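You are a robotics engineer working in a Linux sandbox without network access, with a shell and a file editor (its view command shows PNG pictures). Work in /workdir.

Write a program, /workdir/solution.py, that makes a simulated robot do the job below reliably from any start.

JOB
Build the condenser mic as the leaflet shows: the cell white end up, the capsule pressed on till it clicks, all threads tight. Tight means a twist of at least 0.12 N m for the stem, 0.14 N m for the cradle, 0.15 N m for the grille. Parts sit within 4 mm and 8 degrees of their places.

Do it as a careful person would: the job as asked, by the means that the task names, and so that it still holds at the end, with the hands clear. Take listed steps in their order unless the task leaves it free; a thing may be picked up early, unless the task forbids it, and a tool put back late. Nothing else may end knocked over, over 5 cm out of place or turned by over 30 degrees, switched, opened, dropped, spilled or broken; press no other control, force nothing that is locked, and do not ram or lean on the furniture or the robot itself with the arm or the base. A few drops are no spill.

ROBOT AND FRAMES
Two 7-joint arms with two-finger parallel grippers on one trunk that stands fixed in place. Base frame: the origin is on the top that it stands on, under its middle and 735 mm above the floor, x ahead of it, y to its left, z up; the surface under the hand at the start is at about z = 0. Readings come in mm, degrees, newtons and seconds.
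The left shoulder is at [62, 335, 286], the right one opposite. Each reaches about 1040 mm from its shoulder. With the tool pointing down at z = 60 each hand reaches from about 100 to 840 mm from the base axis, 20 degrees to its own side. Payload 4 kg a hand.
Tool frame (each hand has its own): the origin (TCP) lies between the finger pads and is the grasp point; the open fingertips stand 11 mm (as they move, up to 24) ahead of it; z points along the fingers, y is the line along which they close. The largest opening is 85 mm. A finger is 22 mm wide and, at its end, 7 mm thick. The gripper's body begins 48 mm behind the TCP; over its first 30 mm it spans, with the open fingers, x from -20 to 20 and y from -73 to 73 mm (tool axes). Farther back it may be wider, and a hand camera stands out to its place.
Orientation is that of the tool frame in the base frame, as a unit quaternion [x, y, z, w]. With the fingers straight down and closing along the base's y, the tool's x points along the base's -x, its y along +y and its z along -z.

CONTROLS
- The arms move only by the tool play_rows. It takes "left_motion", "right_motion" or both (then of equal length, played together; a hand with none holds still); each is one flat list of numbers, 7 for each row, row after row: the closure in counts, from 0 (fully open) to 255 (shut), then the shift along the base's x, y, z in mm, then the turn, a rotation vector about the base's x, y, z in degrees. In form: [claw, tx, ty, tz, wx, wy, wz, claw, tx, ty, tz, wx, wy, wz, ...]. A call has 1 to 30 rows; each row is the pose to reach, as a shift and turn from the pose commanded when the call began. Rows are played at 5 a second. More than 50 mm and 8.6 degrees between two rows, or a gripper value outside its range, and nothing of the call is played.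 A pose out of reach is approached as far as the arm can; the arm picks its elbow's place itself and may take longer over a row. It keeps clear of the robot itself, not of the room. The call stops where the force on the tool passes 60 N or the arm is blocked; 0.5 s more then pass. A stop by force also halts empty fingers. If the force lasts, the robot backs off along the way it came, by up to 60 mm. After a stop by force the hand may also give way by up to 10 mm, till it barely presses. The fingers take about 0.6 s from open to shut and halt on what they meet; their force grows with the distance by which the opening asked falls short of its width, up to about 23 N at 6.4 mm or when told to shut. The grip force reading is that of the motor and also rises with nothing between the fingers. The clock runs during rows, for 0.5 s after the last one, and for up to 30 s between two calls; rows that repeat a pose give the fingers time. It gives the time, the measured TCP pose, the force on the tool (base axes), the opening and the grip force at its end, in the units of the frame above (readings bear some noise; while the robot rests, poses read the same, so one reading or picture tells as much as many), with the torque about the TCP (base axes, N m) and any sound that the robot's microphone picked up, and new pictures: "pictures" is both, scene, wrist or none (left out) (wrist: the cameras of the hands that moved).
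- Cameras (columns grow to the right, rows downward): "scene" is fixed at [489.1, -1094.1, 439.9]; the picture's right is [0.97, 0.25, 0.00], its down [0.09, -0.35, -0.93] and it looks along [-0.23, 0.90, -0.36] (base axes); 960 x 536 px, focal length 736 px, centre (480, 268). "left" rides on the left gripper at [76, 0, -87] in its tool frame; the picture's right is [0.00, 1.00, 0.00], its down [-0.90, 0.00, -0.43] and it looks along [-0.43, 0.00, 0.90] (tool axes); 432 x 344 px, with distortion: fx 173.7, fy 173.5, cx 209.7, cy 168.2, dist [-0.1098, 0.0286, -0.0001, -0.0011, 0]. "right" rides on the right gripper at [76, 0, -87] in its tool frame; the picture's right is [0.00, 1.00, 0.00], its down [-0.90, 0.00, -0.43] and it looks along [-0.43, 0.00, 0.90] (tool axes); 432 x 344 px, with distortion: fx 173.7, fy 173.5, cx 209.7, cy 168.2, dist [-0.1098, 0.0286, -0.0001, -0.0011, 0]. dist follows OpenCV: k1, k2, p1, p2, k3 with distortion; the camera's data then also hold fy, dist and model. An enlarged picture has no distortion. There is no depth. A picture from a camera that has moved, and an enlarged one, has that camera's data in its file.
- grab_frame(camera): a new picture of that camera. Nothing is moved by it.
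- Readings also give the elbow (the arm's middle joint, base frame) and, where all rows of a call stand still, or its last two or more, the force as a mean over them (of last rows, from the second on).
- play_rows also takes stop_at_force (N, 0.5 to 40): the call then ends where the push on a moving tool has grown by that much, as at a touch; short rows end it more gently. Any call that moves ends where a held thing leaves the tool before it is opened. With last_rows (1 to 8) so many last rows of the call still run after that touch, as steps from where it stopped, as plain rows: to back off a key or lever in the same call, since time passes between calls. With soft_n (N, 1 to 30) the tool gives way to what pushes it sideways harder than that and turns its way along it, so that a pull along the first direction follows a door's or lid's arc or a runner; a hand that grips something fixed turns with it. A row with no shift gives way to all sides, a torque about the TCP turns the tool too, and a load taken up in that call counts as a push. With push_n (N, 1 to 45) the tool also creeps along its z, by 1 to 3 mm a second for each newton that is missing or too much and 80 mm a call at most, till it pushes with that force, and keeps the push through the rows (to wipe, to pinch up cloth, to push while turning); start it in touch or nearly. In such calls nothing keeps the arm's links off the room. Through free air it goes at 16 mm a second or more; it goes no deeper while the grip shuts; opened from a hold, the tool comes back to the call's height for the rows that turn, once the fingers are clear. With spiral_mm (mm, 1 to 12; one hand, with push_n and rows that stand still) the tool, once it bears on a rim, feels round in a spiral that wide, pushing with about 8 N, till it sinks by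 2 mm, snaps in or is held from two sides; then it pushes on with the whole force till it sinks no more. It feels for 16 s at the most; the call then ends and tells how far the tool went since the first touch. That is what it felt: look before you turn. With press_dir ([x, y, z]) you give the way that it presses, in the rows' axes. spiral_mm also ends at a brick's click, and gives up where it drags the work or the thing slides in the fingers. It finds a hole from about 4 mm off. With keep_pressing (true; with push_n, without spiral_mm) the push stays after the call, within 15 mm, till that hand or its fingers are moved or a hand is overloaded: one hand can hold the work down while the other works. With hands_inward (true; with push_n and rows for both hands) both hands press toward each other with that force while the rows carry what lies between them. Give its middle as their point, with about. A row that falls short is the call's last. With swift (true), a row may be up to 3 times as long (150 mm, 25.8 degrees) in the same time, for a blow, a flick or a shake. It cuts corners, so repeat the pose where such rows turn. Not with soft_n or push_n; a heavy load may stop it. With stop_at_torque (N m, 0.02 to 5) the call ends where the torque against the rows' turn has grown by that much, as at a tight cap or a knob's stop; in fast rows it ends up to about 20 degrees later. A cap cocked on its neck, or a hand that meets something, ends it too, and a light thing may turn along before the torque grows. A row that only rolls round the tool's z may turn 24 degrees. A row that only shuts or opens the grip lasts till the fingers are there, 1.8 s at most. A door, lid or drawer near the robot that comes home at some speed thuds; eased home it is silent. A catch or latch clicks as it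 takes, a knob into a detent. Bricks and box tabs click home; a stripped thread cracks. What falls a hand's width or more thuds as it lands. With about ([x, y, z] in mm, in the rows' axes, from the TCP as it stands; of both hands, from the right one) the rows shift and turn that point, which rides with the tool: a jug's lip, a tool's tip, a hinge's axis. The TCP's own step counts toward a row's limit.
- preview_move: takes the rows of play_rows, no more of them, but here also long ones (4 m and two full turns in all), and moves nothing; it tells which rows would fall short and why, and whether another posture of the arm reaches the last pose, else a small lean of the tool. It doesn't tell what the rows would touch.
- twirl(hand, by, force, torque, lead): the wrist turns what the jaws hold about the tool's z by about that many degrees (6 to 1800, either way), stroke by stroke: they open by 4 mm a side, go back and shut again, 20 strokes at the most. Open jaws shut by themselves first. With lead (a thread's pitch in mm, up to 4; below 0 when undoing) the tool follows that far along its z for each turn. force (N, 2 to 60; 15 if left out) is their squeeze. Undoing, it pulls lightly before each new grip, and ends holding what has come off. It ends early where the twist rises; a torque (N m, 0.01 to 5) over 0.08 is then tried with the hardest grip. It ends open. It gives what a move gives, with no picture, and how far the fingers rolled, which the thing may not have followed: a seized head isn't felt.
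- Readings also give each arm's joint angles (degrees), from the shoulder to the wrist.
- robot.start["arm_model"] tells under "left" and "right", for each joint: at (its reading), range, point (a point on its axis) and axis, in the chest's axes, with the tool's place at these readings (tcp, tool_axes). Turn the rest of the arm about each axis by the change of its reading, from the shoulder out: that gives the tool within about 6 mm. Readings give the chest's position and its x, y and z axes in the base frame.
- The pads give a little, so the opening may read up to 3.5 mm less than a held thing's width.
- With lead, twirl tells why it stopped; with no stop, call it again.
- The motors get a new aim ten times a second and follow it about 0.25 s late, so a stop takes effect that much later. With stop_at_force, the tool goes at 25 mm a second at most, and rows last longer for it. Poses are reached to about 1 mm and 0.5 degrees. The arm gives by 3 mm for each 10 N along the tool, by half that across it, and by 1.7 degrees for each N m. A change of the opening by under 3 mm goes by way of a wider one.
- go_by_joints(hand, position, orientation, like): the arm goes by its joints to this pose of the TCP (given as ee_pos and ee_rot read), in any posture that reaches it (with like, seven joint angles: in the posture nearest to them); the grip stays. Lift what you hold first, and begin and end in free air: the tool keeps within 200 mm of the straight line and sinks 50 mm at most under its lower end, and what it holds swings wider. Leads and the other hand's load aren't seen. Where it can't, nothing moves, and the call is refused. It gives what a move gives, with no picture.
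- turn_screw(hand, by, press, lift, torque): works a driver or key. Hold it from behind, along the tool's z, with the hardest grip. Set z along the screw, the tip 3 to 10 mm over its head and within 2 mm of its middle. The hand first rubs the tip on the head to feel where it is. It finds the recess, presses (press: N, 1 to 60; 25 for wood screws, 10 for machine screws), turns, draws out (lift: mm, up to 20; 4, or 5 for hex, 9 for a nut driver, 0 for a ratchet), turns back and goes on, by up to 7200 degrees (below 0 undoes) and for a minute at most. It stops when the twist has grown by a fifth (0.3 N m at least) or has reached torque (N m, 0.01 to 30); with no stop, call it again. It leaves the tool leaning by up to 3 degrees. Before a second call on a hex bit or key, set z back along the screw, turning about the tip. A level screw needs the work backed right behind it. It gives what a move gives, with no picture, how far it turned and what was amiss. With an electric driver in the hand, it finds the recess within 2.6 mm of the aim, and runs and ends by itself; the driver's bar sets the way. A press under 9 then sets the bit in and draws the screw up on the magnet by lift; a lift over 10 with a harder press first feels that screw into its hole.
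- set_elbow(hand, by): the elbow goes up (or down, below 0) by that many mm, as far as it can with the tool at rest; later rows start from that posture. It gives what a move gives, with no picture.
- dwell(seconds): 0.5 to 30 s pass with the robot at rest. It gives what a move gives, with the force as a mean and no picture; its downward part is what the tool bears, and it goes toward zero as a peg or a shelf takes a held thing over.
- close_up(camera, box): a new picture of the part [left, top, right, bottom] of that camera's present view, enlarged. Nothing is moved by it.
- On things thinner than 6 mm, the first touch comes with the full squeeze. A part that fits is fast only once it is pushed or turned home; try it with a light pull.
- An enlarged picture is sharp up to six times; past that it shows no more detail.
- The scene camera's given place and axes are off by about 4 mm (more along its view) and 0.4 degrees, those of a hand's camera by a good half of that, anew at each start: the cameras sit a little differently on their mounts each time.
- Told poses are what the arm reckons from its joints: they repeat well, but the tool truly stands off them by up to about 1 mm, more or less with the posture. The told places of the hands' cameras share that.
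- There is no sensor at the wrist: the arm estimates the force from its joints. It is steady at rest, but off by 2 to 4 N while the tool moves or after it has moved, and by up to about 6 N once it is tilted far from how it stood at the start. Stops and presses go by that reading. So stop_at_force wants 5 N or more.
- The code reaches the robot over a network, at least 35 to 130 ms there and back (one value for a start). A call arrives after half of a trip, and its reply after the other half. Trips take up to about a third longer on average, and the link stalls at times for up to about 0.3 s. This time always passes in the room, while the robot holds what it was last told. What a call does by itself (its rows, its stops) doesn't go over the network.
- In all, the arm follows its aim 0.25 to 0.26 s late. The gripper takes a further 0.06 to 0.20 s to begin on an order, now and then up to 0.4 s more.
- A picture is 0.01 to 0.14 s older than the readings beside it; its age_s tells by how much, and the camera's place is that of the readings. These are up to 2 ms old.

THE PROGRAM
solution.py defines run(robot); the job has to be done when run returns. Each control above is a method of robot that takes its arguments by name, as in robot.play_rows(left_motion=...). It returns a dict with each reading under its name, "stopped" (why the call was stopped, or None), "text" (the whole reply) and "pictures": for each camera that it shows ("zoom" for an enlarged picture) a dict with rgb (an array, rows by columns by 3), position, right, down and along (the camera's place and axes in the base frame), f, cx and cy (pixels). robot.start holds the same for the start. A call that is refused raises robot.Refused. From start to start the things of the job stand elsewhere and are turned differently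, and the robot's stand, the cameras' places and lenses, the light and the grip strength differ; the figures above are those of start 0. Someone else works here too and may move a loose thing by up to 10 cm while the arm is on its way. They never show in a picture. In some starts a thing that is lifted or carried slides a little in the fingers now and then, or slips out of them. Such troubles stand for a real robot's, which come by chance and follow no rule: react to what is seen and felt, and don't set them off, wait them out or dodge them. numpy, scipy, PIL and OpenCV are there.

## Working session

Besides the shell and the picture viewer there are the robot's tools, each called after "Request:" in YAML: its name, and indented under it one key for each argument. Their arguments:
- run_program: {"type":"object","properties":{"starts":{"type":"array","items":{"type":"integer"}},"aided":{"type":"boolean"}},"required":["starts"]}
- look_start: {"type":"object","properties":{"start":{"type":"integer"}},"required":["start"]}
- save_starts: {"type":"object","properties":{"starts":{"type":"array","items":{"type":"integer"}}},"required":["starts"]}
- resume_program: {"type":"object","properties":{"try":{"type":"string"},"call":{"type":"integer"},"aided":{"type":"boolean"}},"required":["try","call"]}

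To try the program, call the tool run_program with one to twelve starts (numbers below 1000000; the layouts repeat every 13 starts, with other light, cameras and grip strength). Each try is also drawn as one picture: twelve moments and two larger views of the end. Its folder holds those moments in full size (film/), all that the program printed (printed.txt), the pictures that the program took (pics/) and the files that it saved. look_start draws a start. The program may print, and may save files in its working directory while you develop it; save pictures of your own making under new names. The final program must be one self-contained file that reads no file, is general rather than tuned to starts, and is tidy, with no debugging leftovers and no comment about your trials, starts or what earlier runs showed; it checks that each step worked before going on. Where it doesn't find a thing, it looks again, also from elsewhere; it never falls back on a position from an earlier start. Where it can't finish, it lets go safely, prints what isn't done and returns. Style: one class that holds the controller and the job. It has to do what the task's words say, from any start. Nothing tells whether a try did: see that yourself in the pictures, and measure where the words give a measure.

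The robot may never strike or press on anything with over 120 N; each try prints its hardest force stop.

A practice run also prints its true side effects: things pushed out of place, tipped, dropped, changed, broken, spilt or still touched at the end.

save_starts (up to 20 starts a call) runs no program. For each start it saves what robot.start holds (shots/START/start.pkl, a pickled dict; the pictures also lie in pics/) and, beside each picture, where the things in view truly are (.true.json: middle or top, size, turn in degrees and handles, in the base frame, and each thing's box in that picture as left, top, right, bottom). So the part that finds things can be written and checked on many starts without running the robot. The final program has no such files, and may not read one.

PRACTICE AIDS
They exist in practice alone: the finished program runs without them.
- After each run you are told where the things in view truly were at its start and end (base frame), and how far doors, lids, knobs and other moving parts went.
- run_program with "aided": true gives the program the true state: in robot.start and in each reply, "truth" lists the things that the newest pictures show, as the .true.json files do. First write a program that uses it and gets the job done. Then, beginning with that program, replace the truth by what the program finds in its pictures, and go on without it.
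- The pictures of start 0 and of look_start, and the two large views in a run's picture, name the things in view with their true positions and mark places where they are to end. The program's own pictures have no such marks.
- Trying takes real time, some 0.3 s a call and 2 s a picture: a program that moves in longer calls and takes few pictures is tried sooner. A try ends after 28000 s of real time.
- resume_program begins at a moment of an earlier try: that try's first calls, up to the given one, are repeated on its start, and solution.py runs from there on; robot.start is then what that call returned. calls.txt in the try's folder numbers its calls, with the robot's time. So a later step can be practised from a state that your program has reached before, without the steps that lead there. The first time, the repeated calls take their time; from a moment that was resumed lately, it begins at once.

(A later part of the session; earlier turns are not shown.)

```bash
cd /workdir/dev; cat src/45_sight.py src/47_find.py
```

```text
# ---------------------------------------------------------------------------------------------
# Pictures
# ---------------------------------------------------------------------------------------------
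def tones(rgb):
    """Brightness, redness and blueness on a log scale, where light only shifts the first."""
    red, green, blue = np.moveaxis(np.log(np.asarray(rgb, np.float32) + 12), -1, 0)
    return np.stack([(red + green + blue) / 3, red - green, blue - green], -1)


def view_of(picture, eye, axes):
    """A picture with its camera, and with the strength and direction of its edges."""
    view = Record(tones=tones(cv2.GaussianBlur(picture["rgb"].astype(np.float32), (0, 0), 0.8)),
                  eye=eye, axes=axes, f=picture["f"], centre=np.array([picture["cx"], picture["cy"]]) - 0.5,
                  blind=np.zeros(picture["rgb"].shape[:2], np.float32))
    across, down = (cv2.Sobel(view.tones, -1, *way, scale=1 / 8) * (1, 1.5, 1.5) for way in ((1, 0), (0, 1)))
    grain = np.median(np.sum(across ** 2 + down ** 2, -1))
    view.edges = np.stack([np.sum(across ** 2 - down ** 2, -1), np.sum(2 * across * down, -1)], -1)
    view.edges = cv2.GaussianBlur((view.edges / (6 * grain + 3e-4)).astype(np.float32), (0, 0), 0.7)
    return view


def project(view, points):
    local = (points - view.eye) @ view.axes
    return view.centre + view.f * local[..., :2] / np.maximum(local[..., 2:], 1)


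def sample(image, pixels, outside=0.0):
    """An image's values at pixels, in their arrangement."""
    flat = pixels.reshape(-1, 2).astype(np.float32)
    padded = np.vstack([flat, np.zeros((-len(flat) % 1024 + 1024, 2), np.float32)]).reshape(-1, 1024, 2)
    values = cv2.remap(image, padded, None, cv2.INTER_LINEAR, borderValue=(outside,) * 4)
    return values.reshape(-1, *image.shape[2:])[:len(flat)].reshape(pixels.shape[:-1] + image.shape[2:])


def edge_clues(view, thing, blur):
    """Compares a thing's edges with a picture's, looking `blur` mm to either side.

    Gives for each edge point: where it is, the direction in which it was sought, how far off the
    picture's edge lies (mm), how sure that is (0 to 1), and the blur that was used.
    """
    eye = (view.eye - thing.base) @ thing.axes
    spacing = SPACING.get(thing.name, 2.0)
    points, directions = edges_of(thing.name, eye, spacing)
    points, directions = placed(points, thing.base, thing.axes), directions @ thing.axes.T
    seen = sample(view.blind, project(view, points), outside=1) < 0.01
    points, directions = points[seen], directions[seen]
    across = unit(np.cross(directions, points - view.eye))
    pixels = project(view, points)
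    tangent = unit(project(view, points + 0.1 * directions) - pixels)
    normal = tangent[:, ::-1] * (1, -1)
    scale = np.sum((project(view, points + 0.1 * across) - pixels) * normal, -1) * 10
    width = np.maximum(blur * np.abs(scale), 0.9)
    steps = np.linspace(-3, 3, 2 * int(np.clip(4 * width.max(initial=0), 8, 60)) + 1)
    tensor = sample(view.edges, pixels[:, None] + (width[:, None] * steps)[..., None] * normal[:, None])
    twice = np.stack([normal[:, 0] ** 2 - normal[:, 1] ** 2, 2 * normal[:, 0] * normal[:, 1]], -1)
    energy = np.maximum(np.sum(tensor * twice[:, None], -1), 0)
    crest = ndimage.maximum_filter1d(energy, 5 if blur * view.f > 600 else 7, axis=1)
    clue = (energy / (crest + 1e-6)) ** 4 * crest / (crest + 1) * np.exp(-steps ** 2 / 2)
    offset = (clue @ steps) / (clue.sum(1) + 1e-6) * width / scale
    return points, across, offset, clue.max(1, initial=0), width / np.abs(scale)


def refine(thing, views, slack, blurs=(3, 2, 1.2, 0.7, 0.4, 0.2, 0.2), pivot=None):
    """Moves a thing till its edges lie on those in the pictures, and notes their support.

    `slack` is how far it may be from where it is given: three shifts and three turns about the
    pivot, or six such rows for any other six ways to move.
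    """
    slack = np.diag(slack) if np.ndim(slack) == 1 else np.array(slack)
    pivot = middle_of(thing) if pivot is None else pivot
    fitted, moved = thing_at(thing.name, thing.base, thing.axes), np.zeros(len(slack))
    for blur in np.repeat(blurs, 2):
        points, across, offset, sure, width = map(np.concatenate, zip(
            *(edge_clues(view, fitted, blur) for view in views)))
        lever = points - pivot - (moved @ slack)[:3]
        effect = np.c_[across, np.radians(np.cross(lever, across))] @ slack.T
        weight = (sure / width) ** 2 / 2
        moved += np.linalg.solve(effect.T * weight @ effect + np.eye(len(slack)),
                                 1.3 * effect.T @ (weight * offset) - moved)
        shift, rotation = (moved @ slack)[:3], turn((moved @ slack)[3:])
        fitted.base, fitted.axes = pivot + shift + rotation @ (thing.base - pivot), rotation @ thing.axes
    fitted.support = sure.sum() / (len(sure) + 10)
    fitted.evidence = np.sum(sure - 0.25) * SPACING.get(thing.name, 2.0)
    return fitted


def add_colours(view, wood):
    """Notes for each pixel how much likelier each finish is there than the bare table or board."""
    likeness = np.stack([
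        np.exp(-0.5 * np.square((view.tones - np.float32(wood + mean)) / np.float32(spread)).sum(-1))
        for mean, spread in FINISHES.values()], -1)
    view.likeness = likeness
    view.odds = np.log((likeness + 0.1) / (likeness[..., :2].max(-1, keepdims=True) + 0.1))
    view.known = view.blind.copy()
    return view


def paint(view, mask, solids, margin=1.0):
    """Marks where solids show in a picture."""
    for solid in solids:
        corners = np.vstack([ring_of(16) + UP, ring_of(16) - UP]) if solid.round else CORNERS
        corners = placed(corners * (solid.half + margin), solid.centre, solid.axes)
        depth = (corners - view.eye) @ view.axes[:, 2]
        if depth.max() > 20:
            near = depth < 20
            share = ((depth[~near, None] - 20) / (depth[~near, None] - depth[near]))[..., None]
            cut = corners[~near, None] + share * (corners[near] - corners[~near, None])
            pixels = project(view, np.vstack([corners[~near], cut.reshape(-1, 3)]))
            cv2.fillConvexPoly(mask, cv2.convexHull(np.round(pixels).astype(np.int32)), 1)


def showing(views, point, reach):
    """The views that show something within `reach` of a point."""
    return [view for view in views if is_in_view(view, point, reach)]


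def is_in_view(view, points, reach):
    depth = (points - view.eye) @ view.axes[:, 2]
    size = np.array(view.blind.shape[::-1])
    beyond = (np.abs(project(view, points) - size / 2) - size / 2).max(-1)
    return (depth > 30) & (beyond * depth < 1.3 * reach * view.f)


def seen_as(views, points, finishes):
    """For each view and point, how like one of the finishes it looks; NaN where it isn't seen."""
    columns = [list(FINISHES).index(finish) for finish in finishes]
    return np.array([np.where(sample(view.known, project(view, points), outside=1) < 0.01,
                              sample(view.likeness[..., columns].max(-1), project(view, points)), np.nan)
                     for view in views])


def grid(xs, ys, z=0.0):
    return np.stack(np.broadcast_arrays(np.asarray(xs)[None], np.asarray(ys)[:, None], z), -1)


def wood_tones(views):
    """The table's tones: the commonest that has the board's blue beside it."""
    pixels = np.vstack([view.tones[::4, ::4][view.blind[::4, ::4] == 0] for view in views])
    pixels = pixels[pixels[:, 0] > np.median(pixels[:, 0]) - 0.6]
    bins = np.arange(-1, 1.001, 0.02)
    counts = ndimage.gaussian_filter(np.histogram2d(pixels[:, 1], pixels[:, 2], [bins, bins])[0], 1)
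    blue = ndimage.shift(counts, -np.array(FINISHES["blue"][0][1:]) / 0.02, order=1)
    hue = bins[list(np.unravel_index(np.argmax(counts * blue), counts.shape))] + 0.01
    return np.median(pixels[norm(pixels[:, 1:] - hue) < 0.05], 0)


def find_board(views):
    """The blue board, with its y pointing away from the robot, or None."""
    places = grid(np.arange(-400, 1200, 8), np.arange(-1000, 1000, 8), BOARD_TOP)
    blue, wood = (np.nansum(seen_as(views, places, [finish]), 0) for finish in ("blue", "wood"))
    votes = np.clip(blue - wood, -1, 1).astype(np.float32)
    stencil = grid(np.arange(-320, 321, 8), np.arange(-320, 321, 8))
    best, board = 250, None
    for yaw in range(0, 180, 2):
        inside = np.all(np.abs(stencil @ turn(yaw * UP))[..., :2] < BOARD_HALF, -1)
        score = cv2.filter2D(votes, -1, inside.astype(np.float32), borderType=cv2.BORDER_CONSTANT)
        if score.max() > best:
            best, centre = score.max(), places.reshape(-1, 3)[score.argmax()] * (1, 1, 0)
            away = np.sign(heading(yaw + 90.0) @ centre)
            board = thing_at("board", centre, turn((yaw + 90 - 90 * away) * UP))
    return board and refine(board, views, (15, 15, 0, 0, 0, 3), blurs=(10, 6, 4, 2, 1, 0.5))


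def find_leaflet(views, board):
    """The leaning sheet behind the board, or None."""
    sheet = grid(np.arange(-200, 201, 16), np.arange(4, 120, 12)).reshape(-1, 3)[:, (0, 2, 1)]
    bases = placed(grid(np.arange(-160, 161, 10), np.arange(90, 260, 6)).reshape(-1, 3), board.base, board.axes)
    best, leaflet = 40, None
    for yaw in range(-24, 25, 4):
        axes = board.axes @ turn(yaw * UP) @ turn((-LEAFLET_LEAN, 0, 0))
        pixels = (project(view, placed(sheet, bases, axes)) for view in views)
        score = sum(sample((view.likeness[..., 2] - view.likeness[..., 0]) * (1 - view.known), where).sum(1)
                    for view, where in zip(views, pixels))
        if score.max() > best:
            best, leaflet = score.max(), thing_at("leaflet", bases[score.argmax()], axes)
    return leaflet and refine(leaflet, views, (8, 8, 0, 0, 0, 3), blurs=(5, 3, 2, 1, 0.5), pivot=leaflet.base)


def find_heaps(views, board):
    """Rods that stand for whatever else lies on the table and is bigger than any part."""
    places = placed(grid(np.arange(-640, 641, 4), np.arange(-280, 400, 4), 8.0), board.base, board.axes)
    bare = np.fmax.reduce(seen_as(views, places, ["wood", "blue"]), 0)
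    room = 4 * ndimage.distance_transform_edt(ndimage.binary_closing(bare < 0.05, iterations=2))
    pieces = ndimage.label(room > 10)[0]
    room[~np.isin(pieces, pieces[room > 40])] = 0
    heaps = []
    while room.max() > 12 and len(heaps) < 40:
        centre, radius = places.reshape(-1, 3)[room.argmax()] * (1, 1, 0), room.max()
        heaps.append(rod(centre, centre + min(1.6 * radius, 130) * UP, radius))
        room[norm((places - centre)[..., :2]) + room < 1.15 * radius + 12] = 0
    return heaps


def colour_evidence(name, views, bases, directions):
    """How well the pictures' colours speak for a round thing, for stacks of bases and axis directions."""
    evidence, middles = np.zeros(len(bases)), bases + directions * size_of(name)[1] / 2
    for view in views:
        toward = unit(view.eye - middles)
        slants = np.round(angle_between(directions, toward) / 10) * 10
        slants[~is_in_view(view, middles, norm(size_of(name)))] = -1
        side = unit(np.cross(directions, toward) + 1e-6)
        axes = np.stack([np.cross(side, directions), side, directions], -1)
        odds = np.pad(view.odds * (1 - view.known[..., None]), ((1, 1), (1, 1), (0, 0)))
        for slant in set(slants) - {-1}:
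            skin, these = skin_seen(name, slant), slants == slant
            pixels = project(view, placed(skin.points, bases[these], axes[these])) + 1.5
            column, row = np.moveaxis(np.clip(pixels, 0, np.array(odds.shape[1::-1]) - 1).astype(int), -1, 0)
            patches = odds[row, column, skin.finishes]
            # Metal that mirrors the table looks like the table.
            shows_table = skin.is_mirror & (axes[these, 2] @ skin.mirrored.T < 0.25)
            evidence[these] += np.where(shows_table, np.maximum(patches, 0) / 2, patches) @ skin.areas
    return evidence


def stances(board):
    """Directions that a part's axis may have: on flat ground, and against the board's edge."""
    flat = np.vstack([UP, -UP, ring_of(24)])
    leaning = [turn(lean * way) @ UP for lean in (14, 27) for way in ring_of(4)]
    propped = [unit(way + rise * UP) for rise in (-0.3, 0.3) for way in ring_of(16)]
    return flat @ board.axes.T, np.vstack([leaning, propped]) @ board.axes.T


def settle_on_edges(guess, views, board, blurs):
    """Fits a part as it stands on flat ground, or freely where it lies or leans."""
    if abs(guess.axes[2, 2]) > 0.999:
        fitted = refine(guess, views, (5, 5, 0.5, 0, 0, 0), blurs)
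    else:
        fitted = refine(guess, views, (5, 5, 2, 8, 8, 8), blurs)
    colours = colour_evidence(guess.name, views, fitted.base[None], fitted.axes[None, :, 2])[0]
    fitted.colours = colours
    fitted.score = (colours + 8 * fitted.evidence) * (1 if fitted.axes[2, 2] > 0.99999 else 0.92)
    return fitted


def find_part(name, views, board, places):
    """The likeliest pose of a loose part with its middle over one of the places, or None."""
    radius, length = size_of(name)
    finishes = set(skin_of(name)[3]) - {"brass", "bore"}
    heights = np.arange(5, length + 15, 12)[:, None, None] * UP
    views = showing(views, places.mean((0, 1)), norm(np.ptp(places, (0, 1))) / 2 + 50)
    hints = [seen_as(views, places + height, finishes) > 0.3 for height in heights]
    hints = np.any([hint.sum(0) >= min(len(views), 2 if len(views) > 8 else 1) for hint in hints], 0)
    reach = int(max(radius, length / 3) / norm(places[0, 1] - places[0, 0])) | 1
    places = places[ndimage.uniform_filter(hints.astype(float), reach + 2) > 0.1]
    to_edge = np.abs((np.abs((places - board.base) @ board.axes)[:, :2] - BOARD_HALF).max(1))
    flat, on_edge = stances(board)
    middles = np.vstack([np.repeat(places, len(flat), 0), np.repeat(places[to_edge < length], len(on_edge), 0)])
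    directions = np.vstack([np.tile(flat, (len(places), 1)), np.tile(on_edge, (np.sum(to_edge < length), 1))])
    if not len(middles):
        return None
    axes = axes_along(directions)
    bases = np.vstack([resting_bases(name, board, middles[i:i + 5000], axes[i:i + 5000])
                       for i in range(0, len(middles), 5000)])
    evidence, fits = colour_evidence(name, views, bases, directions), []
    evidence *= np.where(np.abs(directions[:, 2]) > 0.999, 1.25, 1)
    top = evidence.max()
    while len(fits) < 8 and evidence.max() > max(0.4 * top, 40):
        i = evidence.argmax()
        near = showing(views, middles[i], length + radius)
        fits.append(settle_on_edges(thing_at(name, bases[i], axes[i]), near, board, (3, 2, 1.2, 0.7, 0.4)))
        alike = (angle_between(directions, directions[i]) < 25) & (
            (np.abs(directions[:, 2]) > 0.999) == (abs(directions[i, 2]) > 0.999))
        evidence[alike & (norm(middles - middles[i]) < 10)] = 0
    return max(fits, key=lambda fit: fit.score, default=None)
```

```bash
cd /workdir/dev; cat src/50_motion.py; cat t.py; cat det.py; cat col.py
```

```text
class Setback(Exception):
    """A step went wrong in a way that a fresh look and another attempt may mend."""


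class MicBuilder:
    """Controls the robot and does the job."""

    def __init__(self, robot):
        self.robot = robot
        self.state = dict(robot.start)
        chest, chest_axes = np.array(self.state["chest position"]), np.array(self.state["chest axes"])
        self.arms = {h: arm_from(robot.start["arm_model"][h], chest, chest_axes) for h in HANDS}
        self.aim = {h: self.pose(h) for h in HANDS}  # the commanded poses
        self.width = dict.fromkeys(HANDS, OPEN)  # the commanded openings
        self.load = dict.fromkeys(HANDS)  # what each hand holds, in its tool frame
        self.mount = {h: np.zeros(6) for h in HANDS}  # shift and turn of each camera on its mount
        self.random = np.random.default_rng(1)
        self.main = self.helper = self.board = None
        self.things = {}  # the kit's parts by name, as last seen
        self.clutter = []  # solids for all else in the room
        self.sounds = []

    # -----------------------------------------------------------------------------------------
    # Readings and plain moves
    # -----------------------------------------------------------------------------------------
    def call(self, control, **arguments):
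        reply = getattr(self.robot, control)(**arguments)
        self.state.update(reply)
        self.sounds += [line for line in reply["text"].splitlines() if line.startswith("heard")]
        return reply

    def pose(self, hand):
        return (np.array(self.state[hand + "_ee_pos"]),
                Rotation.from_quat(self.state[hand + "_ee_rot"]).as_matrix())

    def posture(self, hand):
        return np.array(self.state[hand + "_joint angles"])

    def opening(self, hand):
        return self.state[hand + "_opening"]

    def force(self, hand):
        return np.array(self.state[hand + "_wrist_force"])

    def shift(self, hand, by=(0, 0, 0), roll=(0, 0, 0), step=35.0, turn_step=8.0, rows=1, **options):
        """Shifts and turns the tool along a straight line. Tells whether it went all the way."""
        by, roll = np.array(by, float), np.array(roll, float)
        count = max(rows, int(np.ceil(max(norm(by) / step, norm(roll) / turn_step))))
        claw = float(np.clip(3 * (OPEN - self.width[hand]), 0, 255))
        while count:
            now = min(count, 30)
            part_by, part_roll = by * now / count, roll * now / count
            motion = [float(value) for t in np.arange(1, now + 1) / now
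                      for value in (claw, *(t * part_by), *(t * part_roll))]
            reply = self.call("play_rows", pictures="none", **{hand + "_motion": motion}, **options)
            if reply["stopped"] or "out of reach" in reply["text"] or "push_n" in options:
                self.aim[hand] = self.pose(hand)
                return "push_n" in options and not reply["stopped"]
            position, axes = self.aim[hand]
            self.aim[hand] = position + part_by, turn(part_roll) @ axes
            by, roll, count = by - part_by, roll - part_roll, count - now
        return True

    def glide(self, hand, position, axes=None, **options):
        """Goes straight to a pose. Tells whether it got there."""
        start, start_axes = self.aim[hand]
        roll = (0, 0, 0) if axes is None else turn_between(start_axes, axes)
        return self.shift(hand, position - start, roll, **options)

    def settle(self, hand, position, axes):
        """Goes to a pose nearby in free air and takes out what the arm lags behind its aim."""
        self.glide(hand, position, axes, step=15)
        for _ in range(3):
            here, here_axes = self.pose(hand)
            roll = turn_between(here_axes, axes)
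            if norm(position - here) < 0.3 and norm(roll) < 0.25:
                break
            self.shift(hand, np.clip(position - here, -2, 2), np.clip(roll, -1, 1))

    def grip(self, hand, width):
        self.width[hand] = float(np.clip(width, 0, OPEN))
        self.shift(hand)

    # -----------------------------------------------------------------------------------------
    # What is in the way
    # -----------------------------------------------------------------------------------------
    def on_board(self, x, y, z=BOARD_TOP):
        """A point given along and across the board, with y toward the leaflet."""
        return self.board.centre + self.board.axes @ (x, y, z)

    def ground(self, points):
        """The height of the table or the board under points."""
        local = np.abs((points - self.board.centre) @ self.board.axes)[..., :2]
        return np.where(np.all(local < BOARD_HALF, -1), BOARD_TOP, 0.0)

    def floor(self):
        return [box((0, 0, -500), np.eye(3), (3000, 3000, 500)),
                box(self.board.centre, self.board.axes, (*BOARD_HALF, BOARD_TOP))]

    def arm_solids(self, hand, posture=None):
        position, axes, points, _ = forward(
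            self.arms[hand], self.posture(hand) if posture is None else posture)
        return [rod(points[1], points[3] + 50 * unit(points[3] - points[1]), LINK_RADIUS),
                rod(points[3], points[5] + 50 * unit(points[5] - points[3]), LINK_RADIUS),
                rod(points[5], position - 140 * axes[:, 2], LINK_RADIUS),
                box(position + axes @ (22, 0, -72), axes, (78, 75, 98))]

    def robot_solids(self):
        return TRUNK + [rod(arm.shoulder * (1, 1, 0), arm.shoulder + 50 * UP, 52)
                        for arm in self.arms.values()]

    def obstacles(self, hand, without=(), other_arm=True):
        """All that the hand must keep clear of, but for the table and the board."""
        solids = self.robot_solids() + self.clutter
        solids.append(box(self.on_board(0, WALL + 500), self.board.axes, (3000, 500, 3000)))
        for name, thing in self.things.items():
            if name not in without:
                solids += solids_of(thing)
        if other_arm:
            solids += self.arm_solids(HANDS[hand == "left"])
        return solids

    def carried_balls(self, hand, opening=None):
        balls = hand_balls(self.opening(hand) if opening is None else opening)
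        return np.vstack([balls, balls_of(self.load[hand])]) if self.load[hand] else balls

    def postures_gap(self, hand, postures, solids, balls):
        """The least gap of the whole arm from the solids, and of the hand from its upper arm."""
        position, axes, points, _ = forward(self.arms[hand], postures)
        cloud = placed(balls[:, :3], position, axes)
        shoulder, upper = points[:, 1, None], (points[:, 3] - points[:, 1])[:, None]
        along = np.clip(np.sum((cloud - shoulder) * upper, -1) / np.sum(upper ** 2, -1), 0, 1)
        own = (norm(cloud - shoulder - along[..., None] * upper) - balls[:, 3]).min(1) - 45
        return np.minimum.reduce([own, gap(solids, cloud, balls[:, 3]),
                                  gap(solids, link_balls(points), LINK_RADIUS)])

    def postures_for(self, hand, positions, axes):
        """For a stack of poses: the better of the wrist's two postures, and its room to the ends."""
        plain, plain_room = inverse(self.arms[hand], positions, axes)
        other, other_room = inverse(self.arms[hand], positions, axes, flipped=True)
        flip = (plain_room < 0) & (other_room > plain_room) | (
            (np.abs(plain[:, 4]) > 110) & (other_room > 0))
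        return np.where(flip[:, None], other, plain), np.where(flip, other_room, plain_room)

    # -----------------------------------------------------------------------------------------
    # Long moves
    # -----------------------------------------------------------------------------------------
    def route(self, hand, goal):
        """Postures that lead to `goal` by straight runs of the joints, clear of everything."""
        arm, start = self.arms[hand], self.posture(hand)
        solids, balls = self.floor() + self.obstacles(hand), self.carried_balls(hand)
        ends = np.array([start, goal])
        end_gaps = self.postures_gap(hand, ends, solids, balls)

        def is_clear(a, b):
            count = int(np.abs(nodes[a] - nodes[b]).max() / 3) + 3
            run = np.linspace(nodes[a], nodes[b], count)
            wanted = 30.0
            for end, end_gap in zip(ends, end_gaps):
                wanted = np.minimum(wanted, end_gap - 3 + 0.7 * np.abs(run - end).max(1))
            return np.all(self.postures_gap(hand, run, solids, balls) > wanted)

        nodes = ends
        for extra in (0, 40, 150):
            blend = self.random.random((extra, 7)) * 0.5 + self.random.choice([0, 0.25, 0.5], (extra, 1))
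            more = start + blend * (goal - start) + self.random.normal(size=(extra, 7)) * (12, 12, 0, 18, 5, 18, 0)
            more[:, 1] -= self.random.random(extra) * 25
            nodes = np.vstack([nodes, np.clip(more, arm.limits[:, 0] + 8, arm.limits[:, 1] - 8)])
            nodes = np.vstack([ends, nodes[2:][self.postures_gap(hand, nodes, solids, balls)[2:] > 35]])
            cost = norm(nodes[:, None] - nodes) + 40
            queue, reached = [(cost[0, 1], 0.0, (0,))], set()
            while queue:
                _, so_far, path = heapq.heappop(queue)
                last = path[-1]
                if last in reached or (last and not is_clear(path[-2], last)):
                    continue
                if last == 1:
                    return nodes[list(path)]
                reached.add(last)
                for n in set(range(len(nodes))) - reached:
                    total = so_far + cost[last, n]
                    heapq.heappush(queue, (total + (n != 1) * cost[n, 1], total, path + (n,)))
        raise Setback(f"no clear way for the {hand} arm")

    def travel(self, hand, goal, pose=None):
        """Takes the arm to a posture (and exactly to `pose`, if given) by its joints."""
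        arm, route, stops = self.arms[hand], self.route(hand, goal), []
        for a, b in zip(route, route[1:]):
            track = forward(arm, np.linspace(a, b, 9))[0]
            off_line = track - np.linspace(track[0], track[-1], 9)
            bulge = max(norm(off_line).max() / 100, (track[[0, -1], 2].min() - track[:, 2].min()) / 20)
            stops += list(np.linspace(a, b, int(np.ceil(np.sqrt(max(bulge, 1)))) + 1)[1:])
        for i, stop in enumerate(stops):
            position, axes = pose if pose and i == len(stops) - 1 else forward(arm, stop)[:2]
            try:
                reply = self.call("go_by_joints", hand=hand, position=position.tolist(), like=stop.tolist(),
                                  orientation=Rotation.from_matrix(axes).as_quat().tolist())
            except self.robot.Refused as refusal:
                raise Setback(f"the {hand} arm can't go there: {refusal}") from None
            self.aim[hand] = (position, axes)
            if reply["stopped"]:
                self.aim[hand] = self.pose(hand)
                raise Setback(f"the {hand} arm was stopped on its way: {reply['stopped']}")

    def travel_to(self, hand, positions, axes, penalty=0.0):
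        """Goes to the handiest of some poses, and tells which."""
        positions = np.broadcast_to(positions, (len(axes), 3))
        postures, room = self.postures_for(hand, positions, axes)
        solids = self.floor() + self.obstacles(hand)
        free = self.postures_gap(hand, postures, solids, self.carried_balls(hand))
        cost = np.abs(postures - self.posture(hand)).max(1) + 3 * np.maximum(35 - free, 0) + penalty
        usable = [i for i in np.argsort(cost) if room[i] > 0 and free[i] > 8]
        if not usable:
            raise Setback(f"the {hand} arm finds no clear pose")
        best = usable[0]
        self.travel(hand, postures[best], (positions[best].copy(), axes[best]))
        return best

    def park(self, hand):
        """Stands the arm up, out of the other's way."""
        arm, posture = self.arms[hand], self.posture(hand)
        if self.pose(hand)[0][2] < 1000:
            toward = self.board.centre - arm.shoulder
            swing = np.degrees(np.arctan2(toward[1], toward[0]))
            upright = np.array([swing, -5, 0, 35, 0, 15, 0]) * arm.signs
            upright[6] = np.clip(posture[6], -120, 120)
            self.travel(hand, upright)

"""offline helpers"""
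import sys,json,pickle,glob,time; sys.path.insert(0,'/workdir/dev')
import numpy as np, cv2
from PIL import Image
from x import sheet
import mic
from mic import *
np.set_printoptions(precision=2,suppress=True,linewidth=170)
NAME={'trim ring':'ring','pop filter':'filter'}
def short(n): n=n.replace('microphone ',''); return NAME.get(n,n)
def truth(s):
    T={}
    for c in ['scene','left','right']:
        for t in json.load(open(f'/workdir/shots/{s%13}/pics/000_{c}.true.json'))['things']: T.setdefault(short(t['name']),t)
    return T
def seed_world(m,T):
    b=T['board']; m.board=Record(centre=np.array(b['centre'])*[1,1,0],axes=turn([0,0,b['yaw']]))
    m.main,m.helper='right','left'
    l=T['leaflet']; m.clutter=[box(l['centre'],turn([0,0,l['yaw']])@turn([-28,0,0]),(210,30,150)), rod(np.array(T['filter']['centre'])*[1,1,0],np.array(T['filter']['centre'])*[1,1,0]+[0,0,200],36)]
class Fake:
    class Refused(Exception): pass
    def __init__(s,n): s.start=pickle.load(open(f'/workdir/shots/{n}/start.pkl','rb'))
    def go_by_joints(s,hand,position,orientation,like):
        print('   go',hand,np.round(position),np.round(like))
        return {'stopped':None,'text':'',hand+'_ee_pos':position,hand+'_ee_rot':orientation,hand+'_joint angles':like}
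def load(s):
    f=glob.glob(f'/workdir/runs/01[6-9]_start{s}/data.pkl')[-1]; return pickle.load(open(f,'rb'))
STARTS=[0,14,15,16,17,18,20,21,22,23,24,25]
def draw(rgb,view,things,k=2,cols=((255,0,255),(0,255,0),(0,255,255),(255,255,0),(255,0,0),(255,255,255)),sp=None):
    im=cv2.resize(rgb,None,fx=k,fy=k,interpolation=cv2.INTER_CUBIC)
    for i,t in enumerate(things):
        p,_=edges_of(t.name,(view.eye-t.base)@t.axes,sp or SPACING.get(t.name,2.0))
        for u in (project(view,placed(p,t.base,t.axes))+.5)*k-.5:
            if np.all(np.abs(u)<5000): cv2.circle(im,tuple(np.round(u*16).astype(int)),10,cols[i%len(cols)],-1,cv2.LINE_AA,4)
    return im
def ortho(d,view,centre,axes,half,res):
    g=np.arange(-half,half+1e-6,res); P=centre+g[None,:,None]*axes[:,0]-g[:,None,None]*axes[:,1]
    return sample(d['rgb'],project(view,P))
C0=np.array([75.7,0,-87.4]); A0=Rotation.from_rotvec([-20,-20,88.3],degrees=True).as_matrix()
def vw(d,m=np.zeros(6)):
    P,A=d['tool']; return view_of(d,P+A@(C0+A0@m[:3]),A@A0@turn(m[3:]))
_M={}
def mount(s):
    if s not in _M:
        F=[d for d in load(s)['data'] if d['tag']=='finger' and d['hand']=='right']; V=[vw(d) for d in F]
        g=refine(thing_at('fingers',*F[0]['tool']),V,[3,3,3,.25,.25,.25],blurs=(4,3,2,1.2,.7,.4,.2,.1,.1),pivot=V[0].eye)
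        _M[s]=((V[0].eye-g.base)@g.axes,g.axes.T@V[0].axes,g.support)
    return _M[s]
def cv(d,s):
    c,a,_=mount(s); P,A=d['tool']; v=view_of(d,P+A@c,A@a); v.rgb=d['rgb']; v.tool=d['tool']; return v
def true_thing(T,n,axis=None):
    t=T[n]; L=size_of(n)[1]
    if axis is None and t['tilt']<5: return thing_at(n,[*t['centre'][:2],t['foot_top_z'][0]],np.eye(3))
    if axis is not None: return thing_at(n,np.array(t['centre'])-unit(axis)*L/2,axes_along(axis))
def prep(d,s,wood=None):
    v=cv(d,s); paint(v,v.blind,finger_solids(*d['tool'],d['opening']))
    paint(v,v.blind,TRUNK+[rod((62,y,0),(62,y,340),52) for y in(-335,335)],3)
    return v if wood is None else add_colours(v,wood)
def rect_axis(t): return np.round(t.axes[:,2],2)
from t import *
def one(s):
    D=load(s); T=D['truth']; t0=time.time()
    V=[prep(d,s) for d in D['data'] if d['tag']=='survey']; wood=wood_tones(V); V=[add_colours(v,wood) for v in V]
    B=find_board(V); yaw=lambda t:np.degrees(np.arctan2(t.axes[1,0],t.axes[0,0]))
    L=find_leaflet(V,B); Lt=T['leaflet']
    out=[f"== {s} board {B.base[:2]-T['board']['centre'][:2]} {yaw(B)-T['board']['yaw']:.2f} sup {B.support:.2f} leaflet {((L.base-Lt['centre'])@turn(Lt['yaw']*UP))[:2]} {yaw(L)-Lt['yaw']:.1f} sup {L.support:.2f} t={time.time()-t0:.1f}"]
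    F=refine(thing_at('foot',B.base+9*UP,B.axes),V,(3,3,0,0,0,2))
    P=refine(thing_at('filter',B.base+B.axes@(220,49,163),B.axes@turn((90,0,0))),V,(2,2,1,1,1,2))
    out.append(f"   foot {F.base[:2]-T['foot']['centre'][:2]} {F.support:.2f} filter {(middle_of(P)-B.base)@B.axes} {P.support:.2f}")
    for v in V: paint(v,v.known,solids_of(B)[1:]+solids_of(F)+solids_of(P)+solids_of(L),2)
    H=find_heaps(V,B)
    for v in V: paint(v,v.known,H,2)
    places=placed(grid(np.arange(-380,381,4),np.arange(-260,240,4)),B.base,B.axes); found=[]
    for n in LOOSE:
        t0=time.time(); g=find_part(n,V,B,places)
        if g is None: out.append(f'   {n} NONE'); continue
        found.append(g); e=middle_of(g)-T[n]['centre']; tilt=angle_between(g.axes[:,2],UP)
        bad=norm(e)>3 or abs(tilt-T[n]['tilt'])>5
        out.append(f"   {n:8s} {e} tilt {tilt:.0f}/{T[n]['tilt']} sup {g.support:.2f} col {g.colours:.0f} ev {g.evidence:.0f} t={time.time()-t0:.1f} {'BAD' if bad else ''}")
        for v in V: paint(v,v.known,solids_of(g),1.5)
    print('\n'.join(out),len(H),flush=True)
    sheet([draw((v.rgb*(1-.35*v.known[...,None])).astype(np.uint8),v,found+[B,L,F,P],k=1) for v in V],f'/workdir/pics/d{s}.png',3)
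for s in map(int,sys.argv[1:]): one(s)
"""data collection"""
import sys,pickle,time; sys.path.insert(0,'/workdir/dev')
from mic import *
np.set_printoptions(precision=2,suppress=True,linewidth=170)
NAME={'trim ring':'ring','pop filter':'filter'}
def short(n): n=n.replace('microphone ',''); return NAME.get(n,n)
class C(MicBuilder):
    def __init__(s,robot):
        super().__init__(robot); s.T={}; s.take(robot.start); s.data=[]; s.t0=time.time(); s.lens={}
        for h in HANDS:
            p=robot.start['pictures'][h]; P,A=s.pose(h)
            s.lens[h]=Record(offset=(p['position']-P)@A,axes=A.T@np.array([p['right'],p['down'],p['along']]).T,f=p['f'],cx=p['cx'],cy=p['cy'],dist=p['dist'])
    def take(s,r):
        for t in r.get('truth',[]): s.T[short(t['name'])]=t
    def call(s,c,**k):
        r=super().call(c,**k); s.take(r); return r
    def log(s,*a): print(f"[t={s.state['time_s']:.0f} rt={time.time()-s.t0:.0f}]",*a)
    def pixel(s,h,pt):
        P,A=s.pose(h); L=s.lens[h]; v=((np.array(pt)-P)@A-L.offset)@L.axes; xy=v[:2]/v[2]; r2=xy@xy
        return (L.cx,L.cy)+L.f*xy*(1+L.dist[0]*r2+L.dist[1]*r2*r2)
    def shot(s,h,uv,zoom,tag):
        half=np.array([216,172])/zoom; c=np.clip(uv,half,(432,344)-half)
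        r=s.call('close_up',camera=h,box=[int(round(a)) for a in (*(c-half),*(c+half))])
        z=dict(r['pictures']['zoom']); z.update(tag=tag,hand=h,tool=s.pose(h),opening=s.opening(h),truth=dict(s.T),q=s.posture(h)); s.data.append(z); return z
    def frame(s,h,tag):
        z=dict(s.call('grab_frame',camera=h)['pictures'][h]); z.update(tag=tag,hand=h,tool=s.pose(h),opening=s.opening(h),truth=dict(s.T),q=s.posture(h)); s.data.append(z)
    def look(s,h,pt,zoom,tag): return s.shot(h,s.pixel(h,pt),zoom,tag)
    def world(s):
        T=s.T; b=T['board']; s.board=Record(centre=np.array(b['centre'])*[1,1,0],axes=turn([0,0,b['yaw']]))
        s.main,s.helper='right','left'
        l=T['leaflet']; f=np.array(T['filter']['centre'])*[1,1,0]
        s.clutter=[box(l['centre'],turn([0,0,l['yaw']])@turn([-28,0,0]),(210,30,150)), rod(f,f+[0,0,200],36)]
        s.yaw=b['yaw']
    def save(s): pickle.dump(dict(data=s.data,start=s.robot.start,truth=s.T),open('data.pkl','wb'))
def collect(robot):
    m=C(robot); h='right'
    try:
        if len([k for k in m.T if k in('board','leaflet','filter')])<3: m.log('truth',list(m.T))
        m.world()
        for hh in HANDS:
            P,A=m.pose(hh)
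            for y in (-1,1): m.look(hh,P+A@[0,y*45,0],5,'finger')
        m.park('left'); m.log('parked')
        for x in (190,0,-190):
            yaws=m.yaw+90+np.array([0,-20,20,-40,40.])
            P=np.array([m.on_board(x,y,z) for y,z in((-20,330),(20,350),(-60,330),(60,400)) for _ in yaws])
            try: i=m.travel_to(h,P,fingers_down(np.tile(yaws,4)),penalty=np.arange(20)*100.)
            except Setback as e: m.log('survey',x,e); continue
            m.frame(h,'survey_full')
            for v in (55,160):
                for u in (72,210,348): m.shot(h,np.array([u,v]),3,'survey')
            m.log('survey',x,i)
        foot=m.on_board(0,0,25)
        for k,dy in enumerate((-90,0,90,180)):
            try: m.travel_to(h,m.on_board(0,0,110),fingers_down([m.yaw+dy]))
            except Setback as e: m.log('foot',dy,e); continue
            m.look(h,foot,1.6,'foot_wide'); m.look(h,foot,6,'foot_stud'); m.look(h,m.on_board(0,-50,40),6,'foot_socket'); m.log('foot',dy,m.posture(h))
        names=[n for n in('stem','cradle','body','cell','capsule','grille','ring','filter') if n in m.T]
        names.sort(key=lambda n:(np.array(m.T[n]['centre'])@m.board.axes)[0])
        for n in names:
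            t=m.T[n]; c=np.array(t['centre']); top=t['foot_top_z'][1]
            A=[];pen=[]
            for tilt in (0,20,35,50):
                for lean in (range(0,360,45) if tilt else [0]):
                    for yaw in range(0,360,30):
                        A.append(turn(tilt*heading(float(lean)))@fingers_down(yaw)); pen.append(tilt*8)
            A=np.array(A); aim=c*[1,1,0]+[0,0,top]
            P=aim-A[:,:,2]*90
            try: i=m.travel_to(h,P,A,penalty=np.array(pen,float))
            except Setback as e: m.log(n,e); continue
            c=np.array(m.T[n]['centre'])
            if n=='filter': c=c+[0,0,50]
            m.look(h,c,2,'wide_'+n); m.look(h,c,3 if n=='filter' else 5,'near_'+n); m.log(n,pen[i]/8,m.posture(h),m.T[n]['centre'])
    finally: m.save()
```

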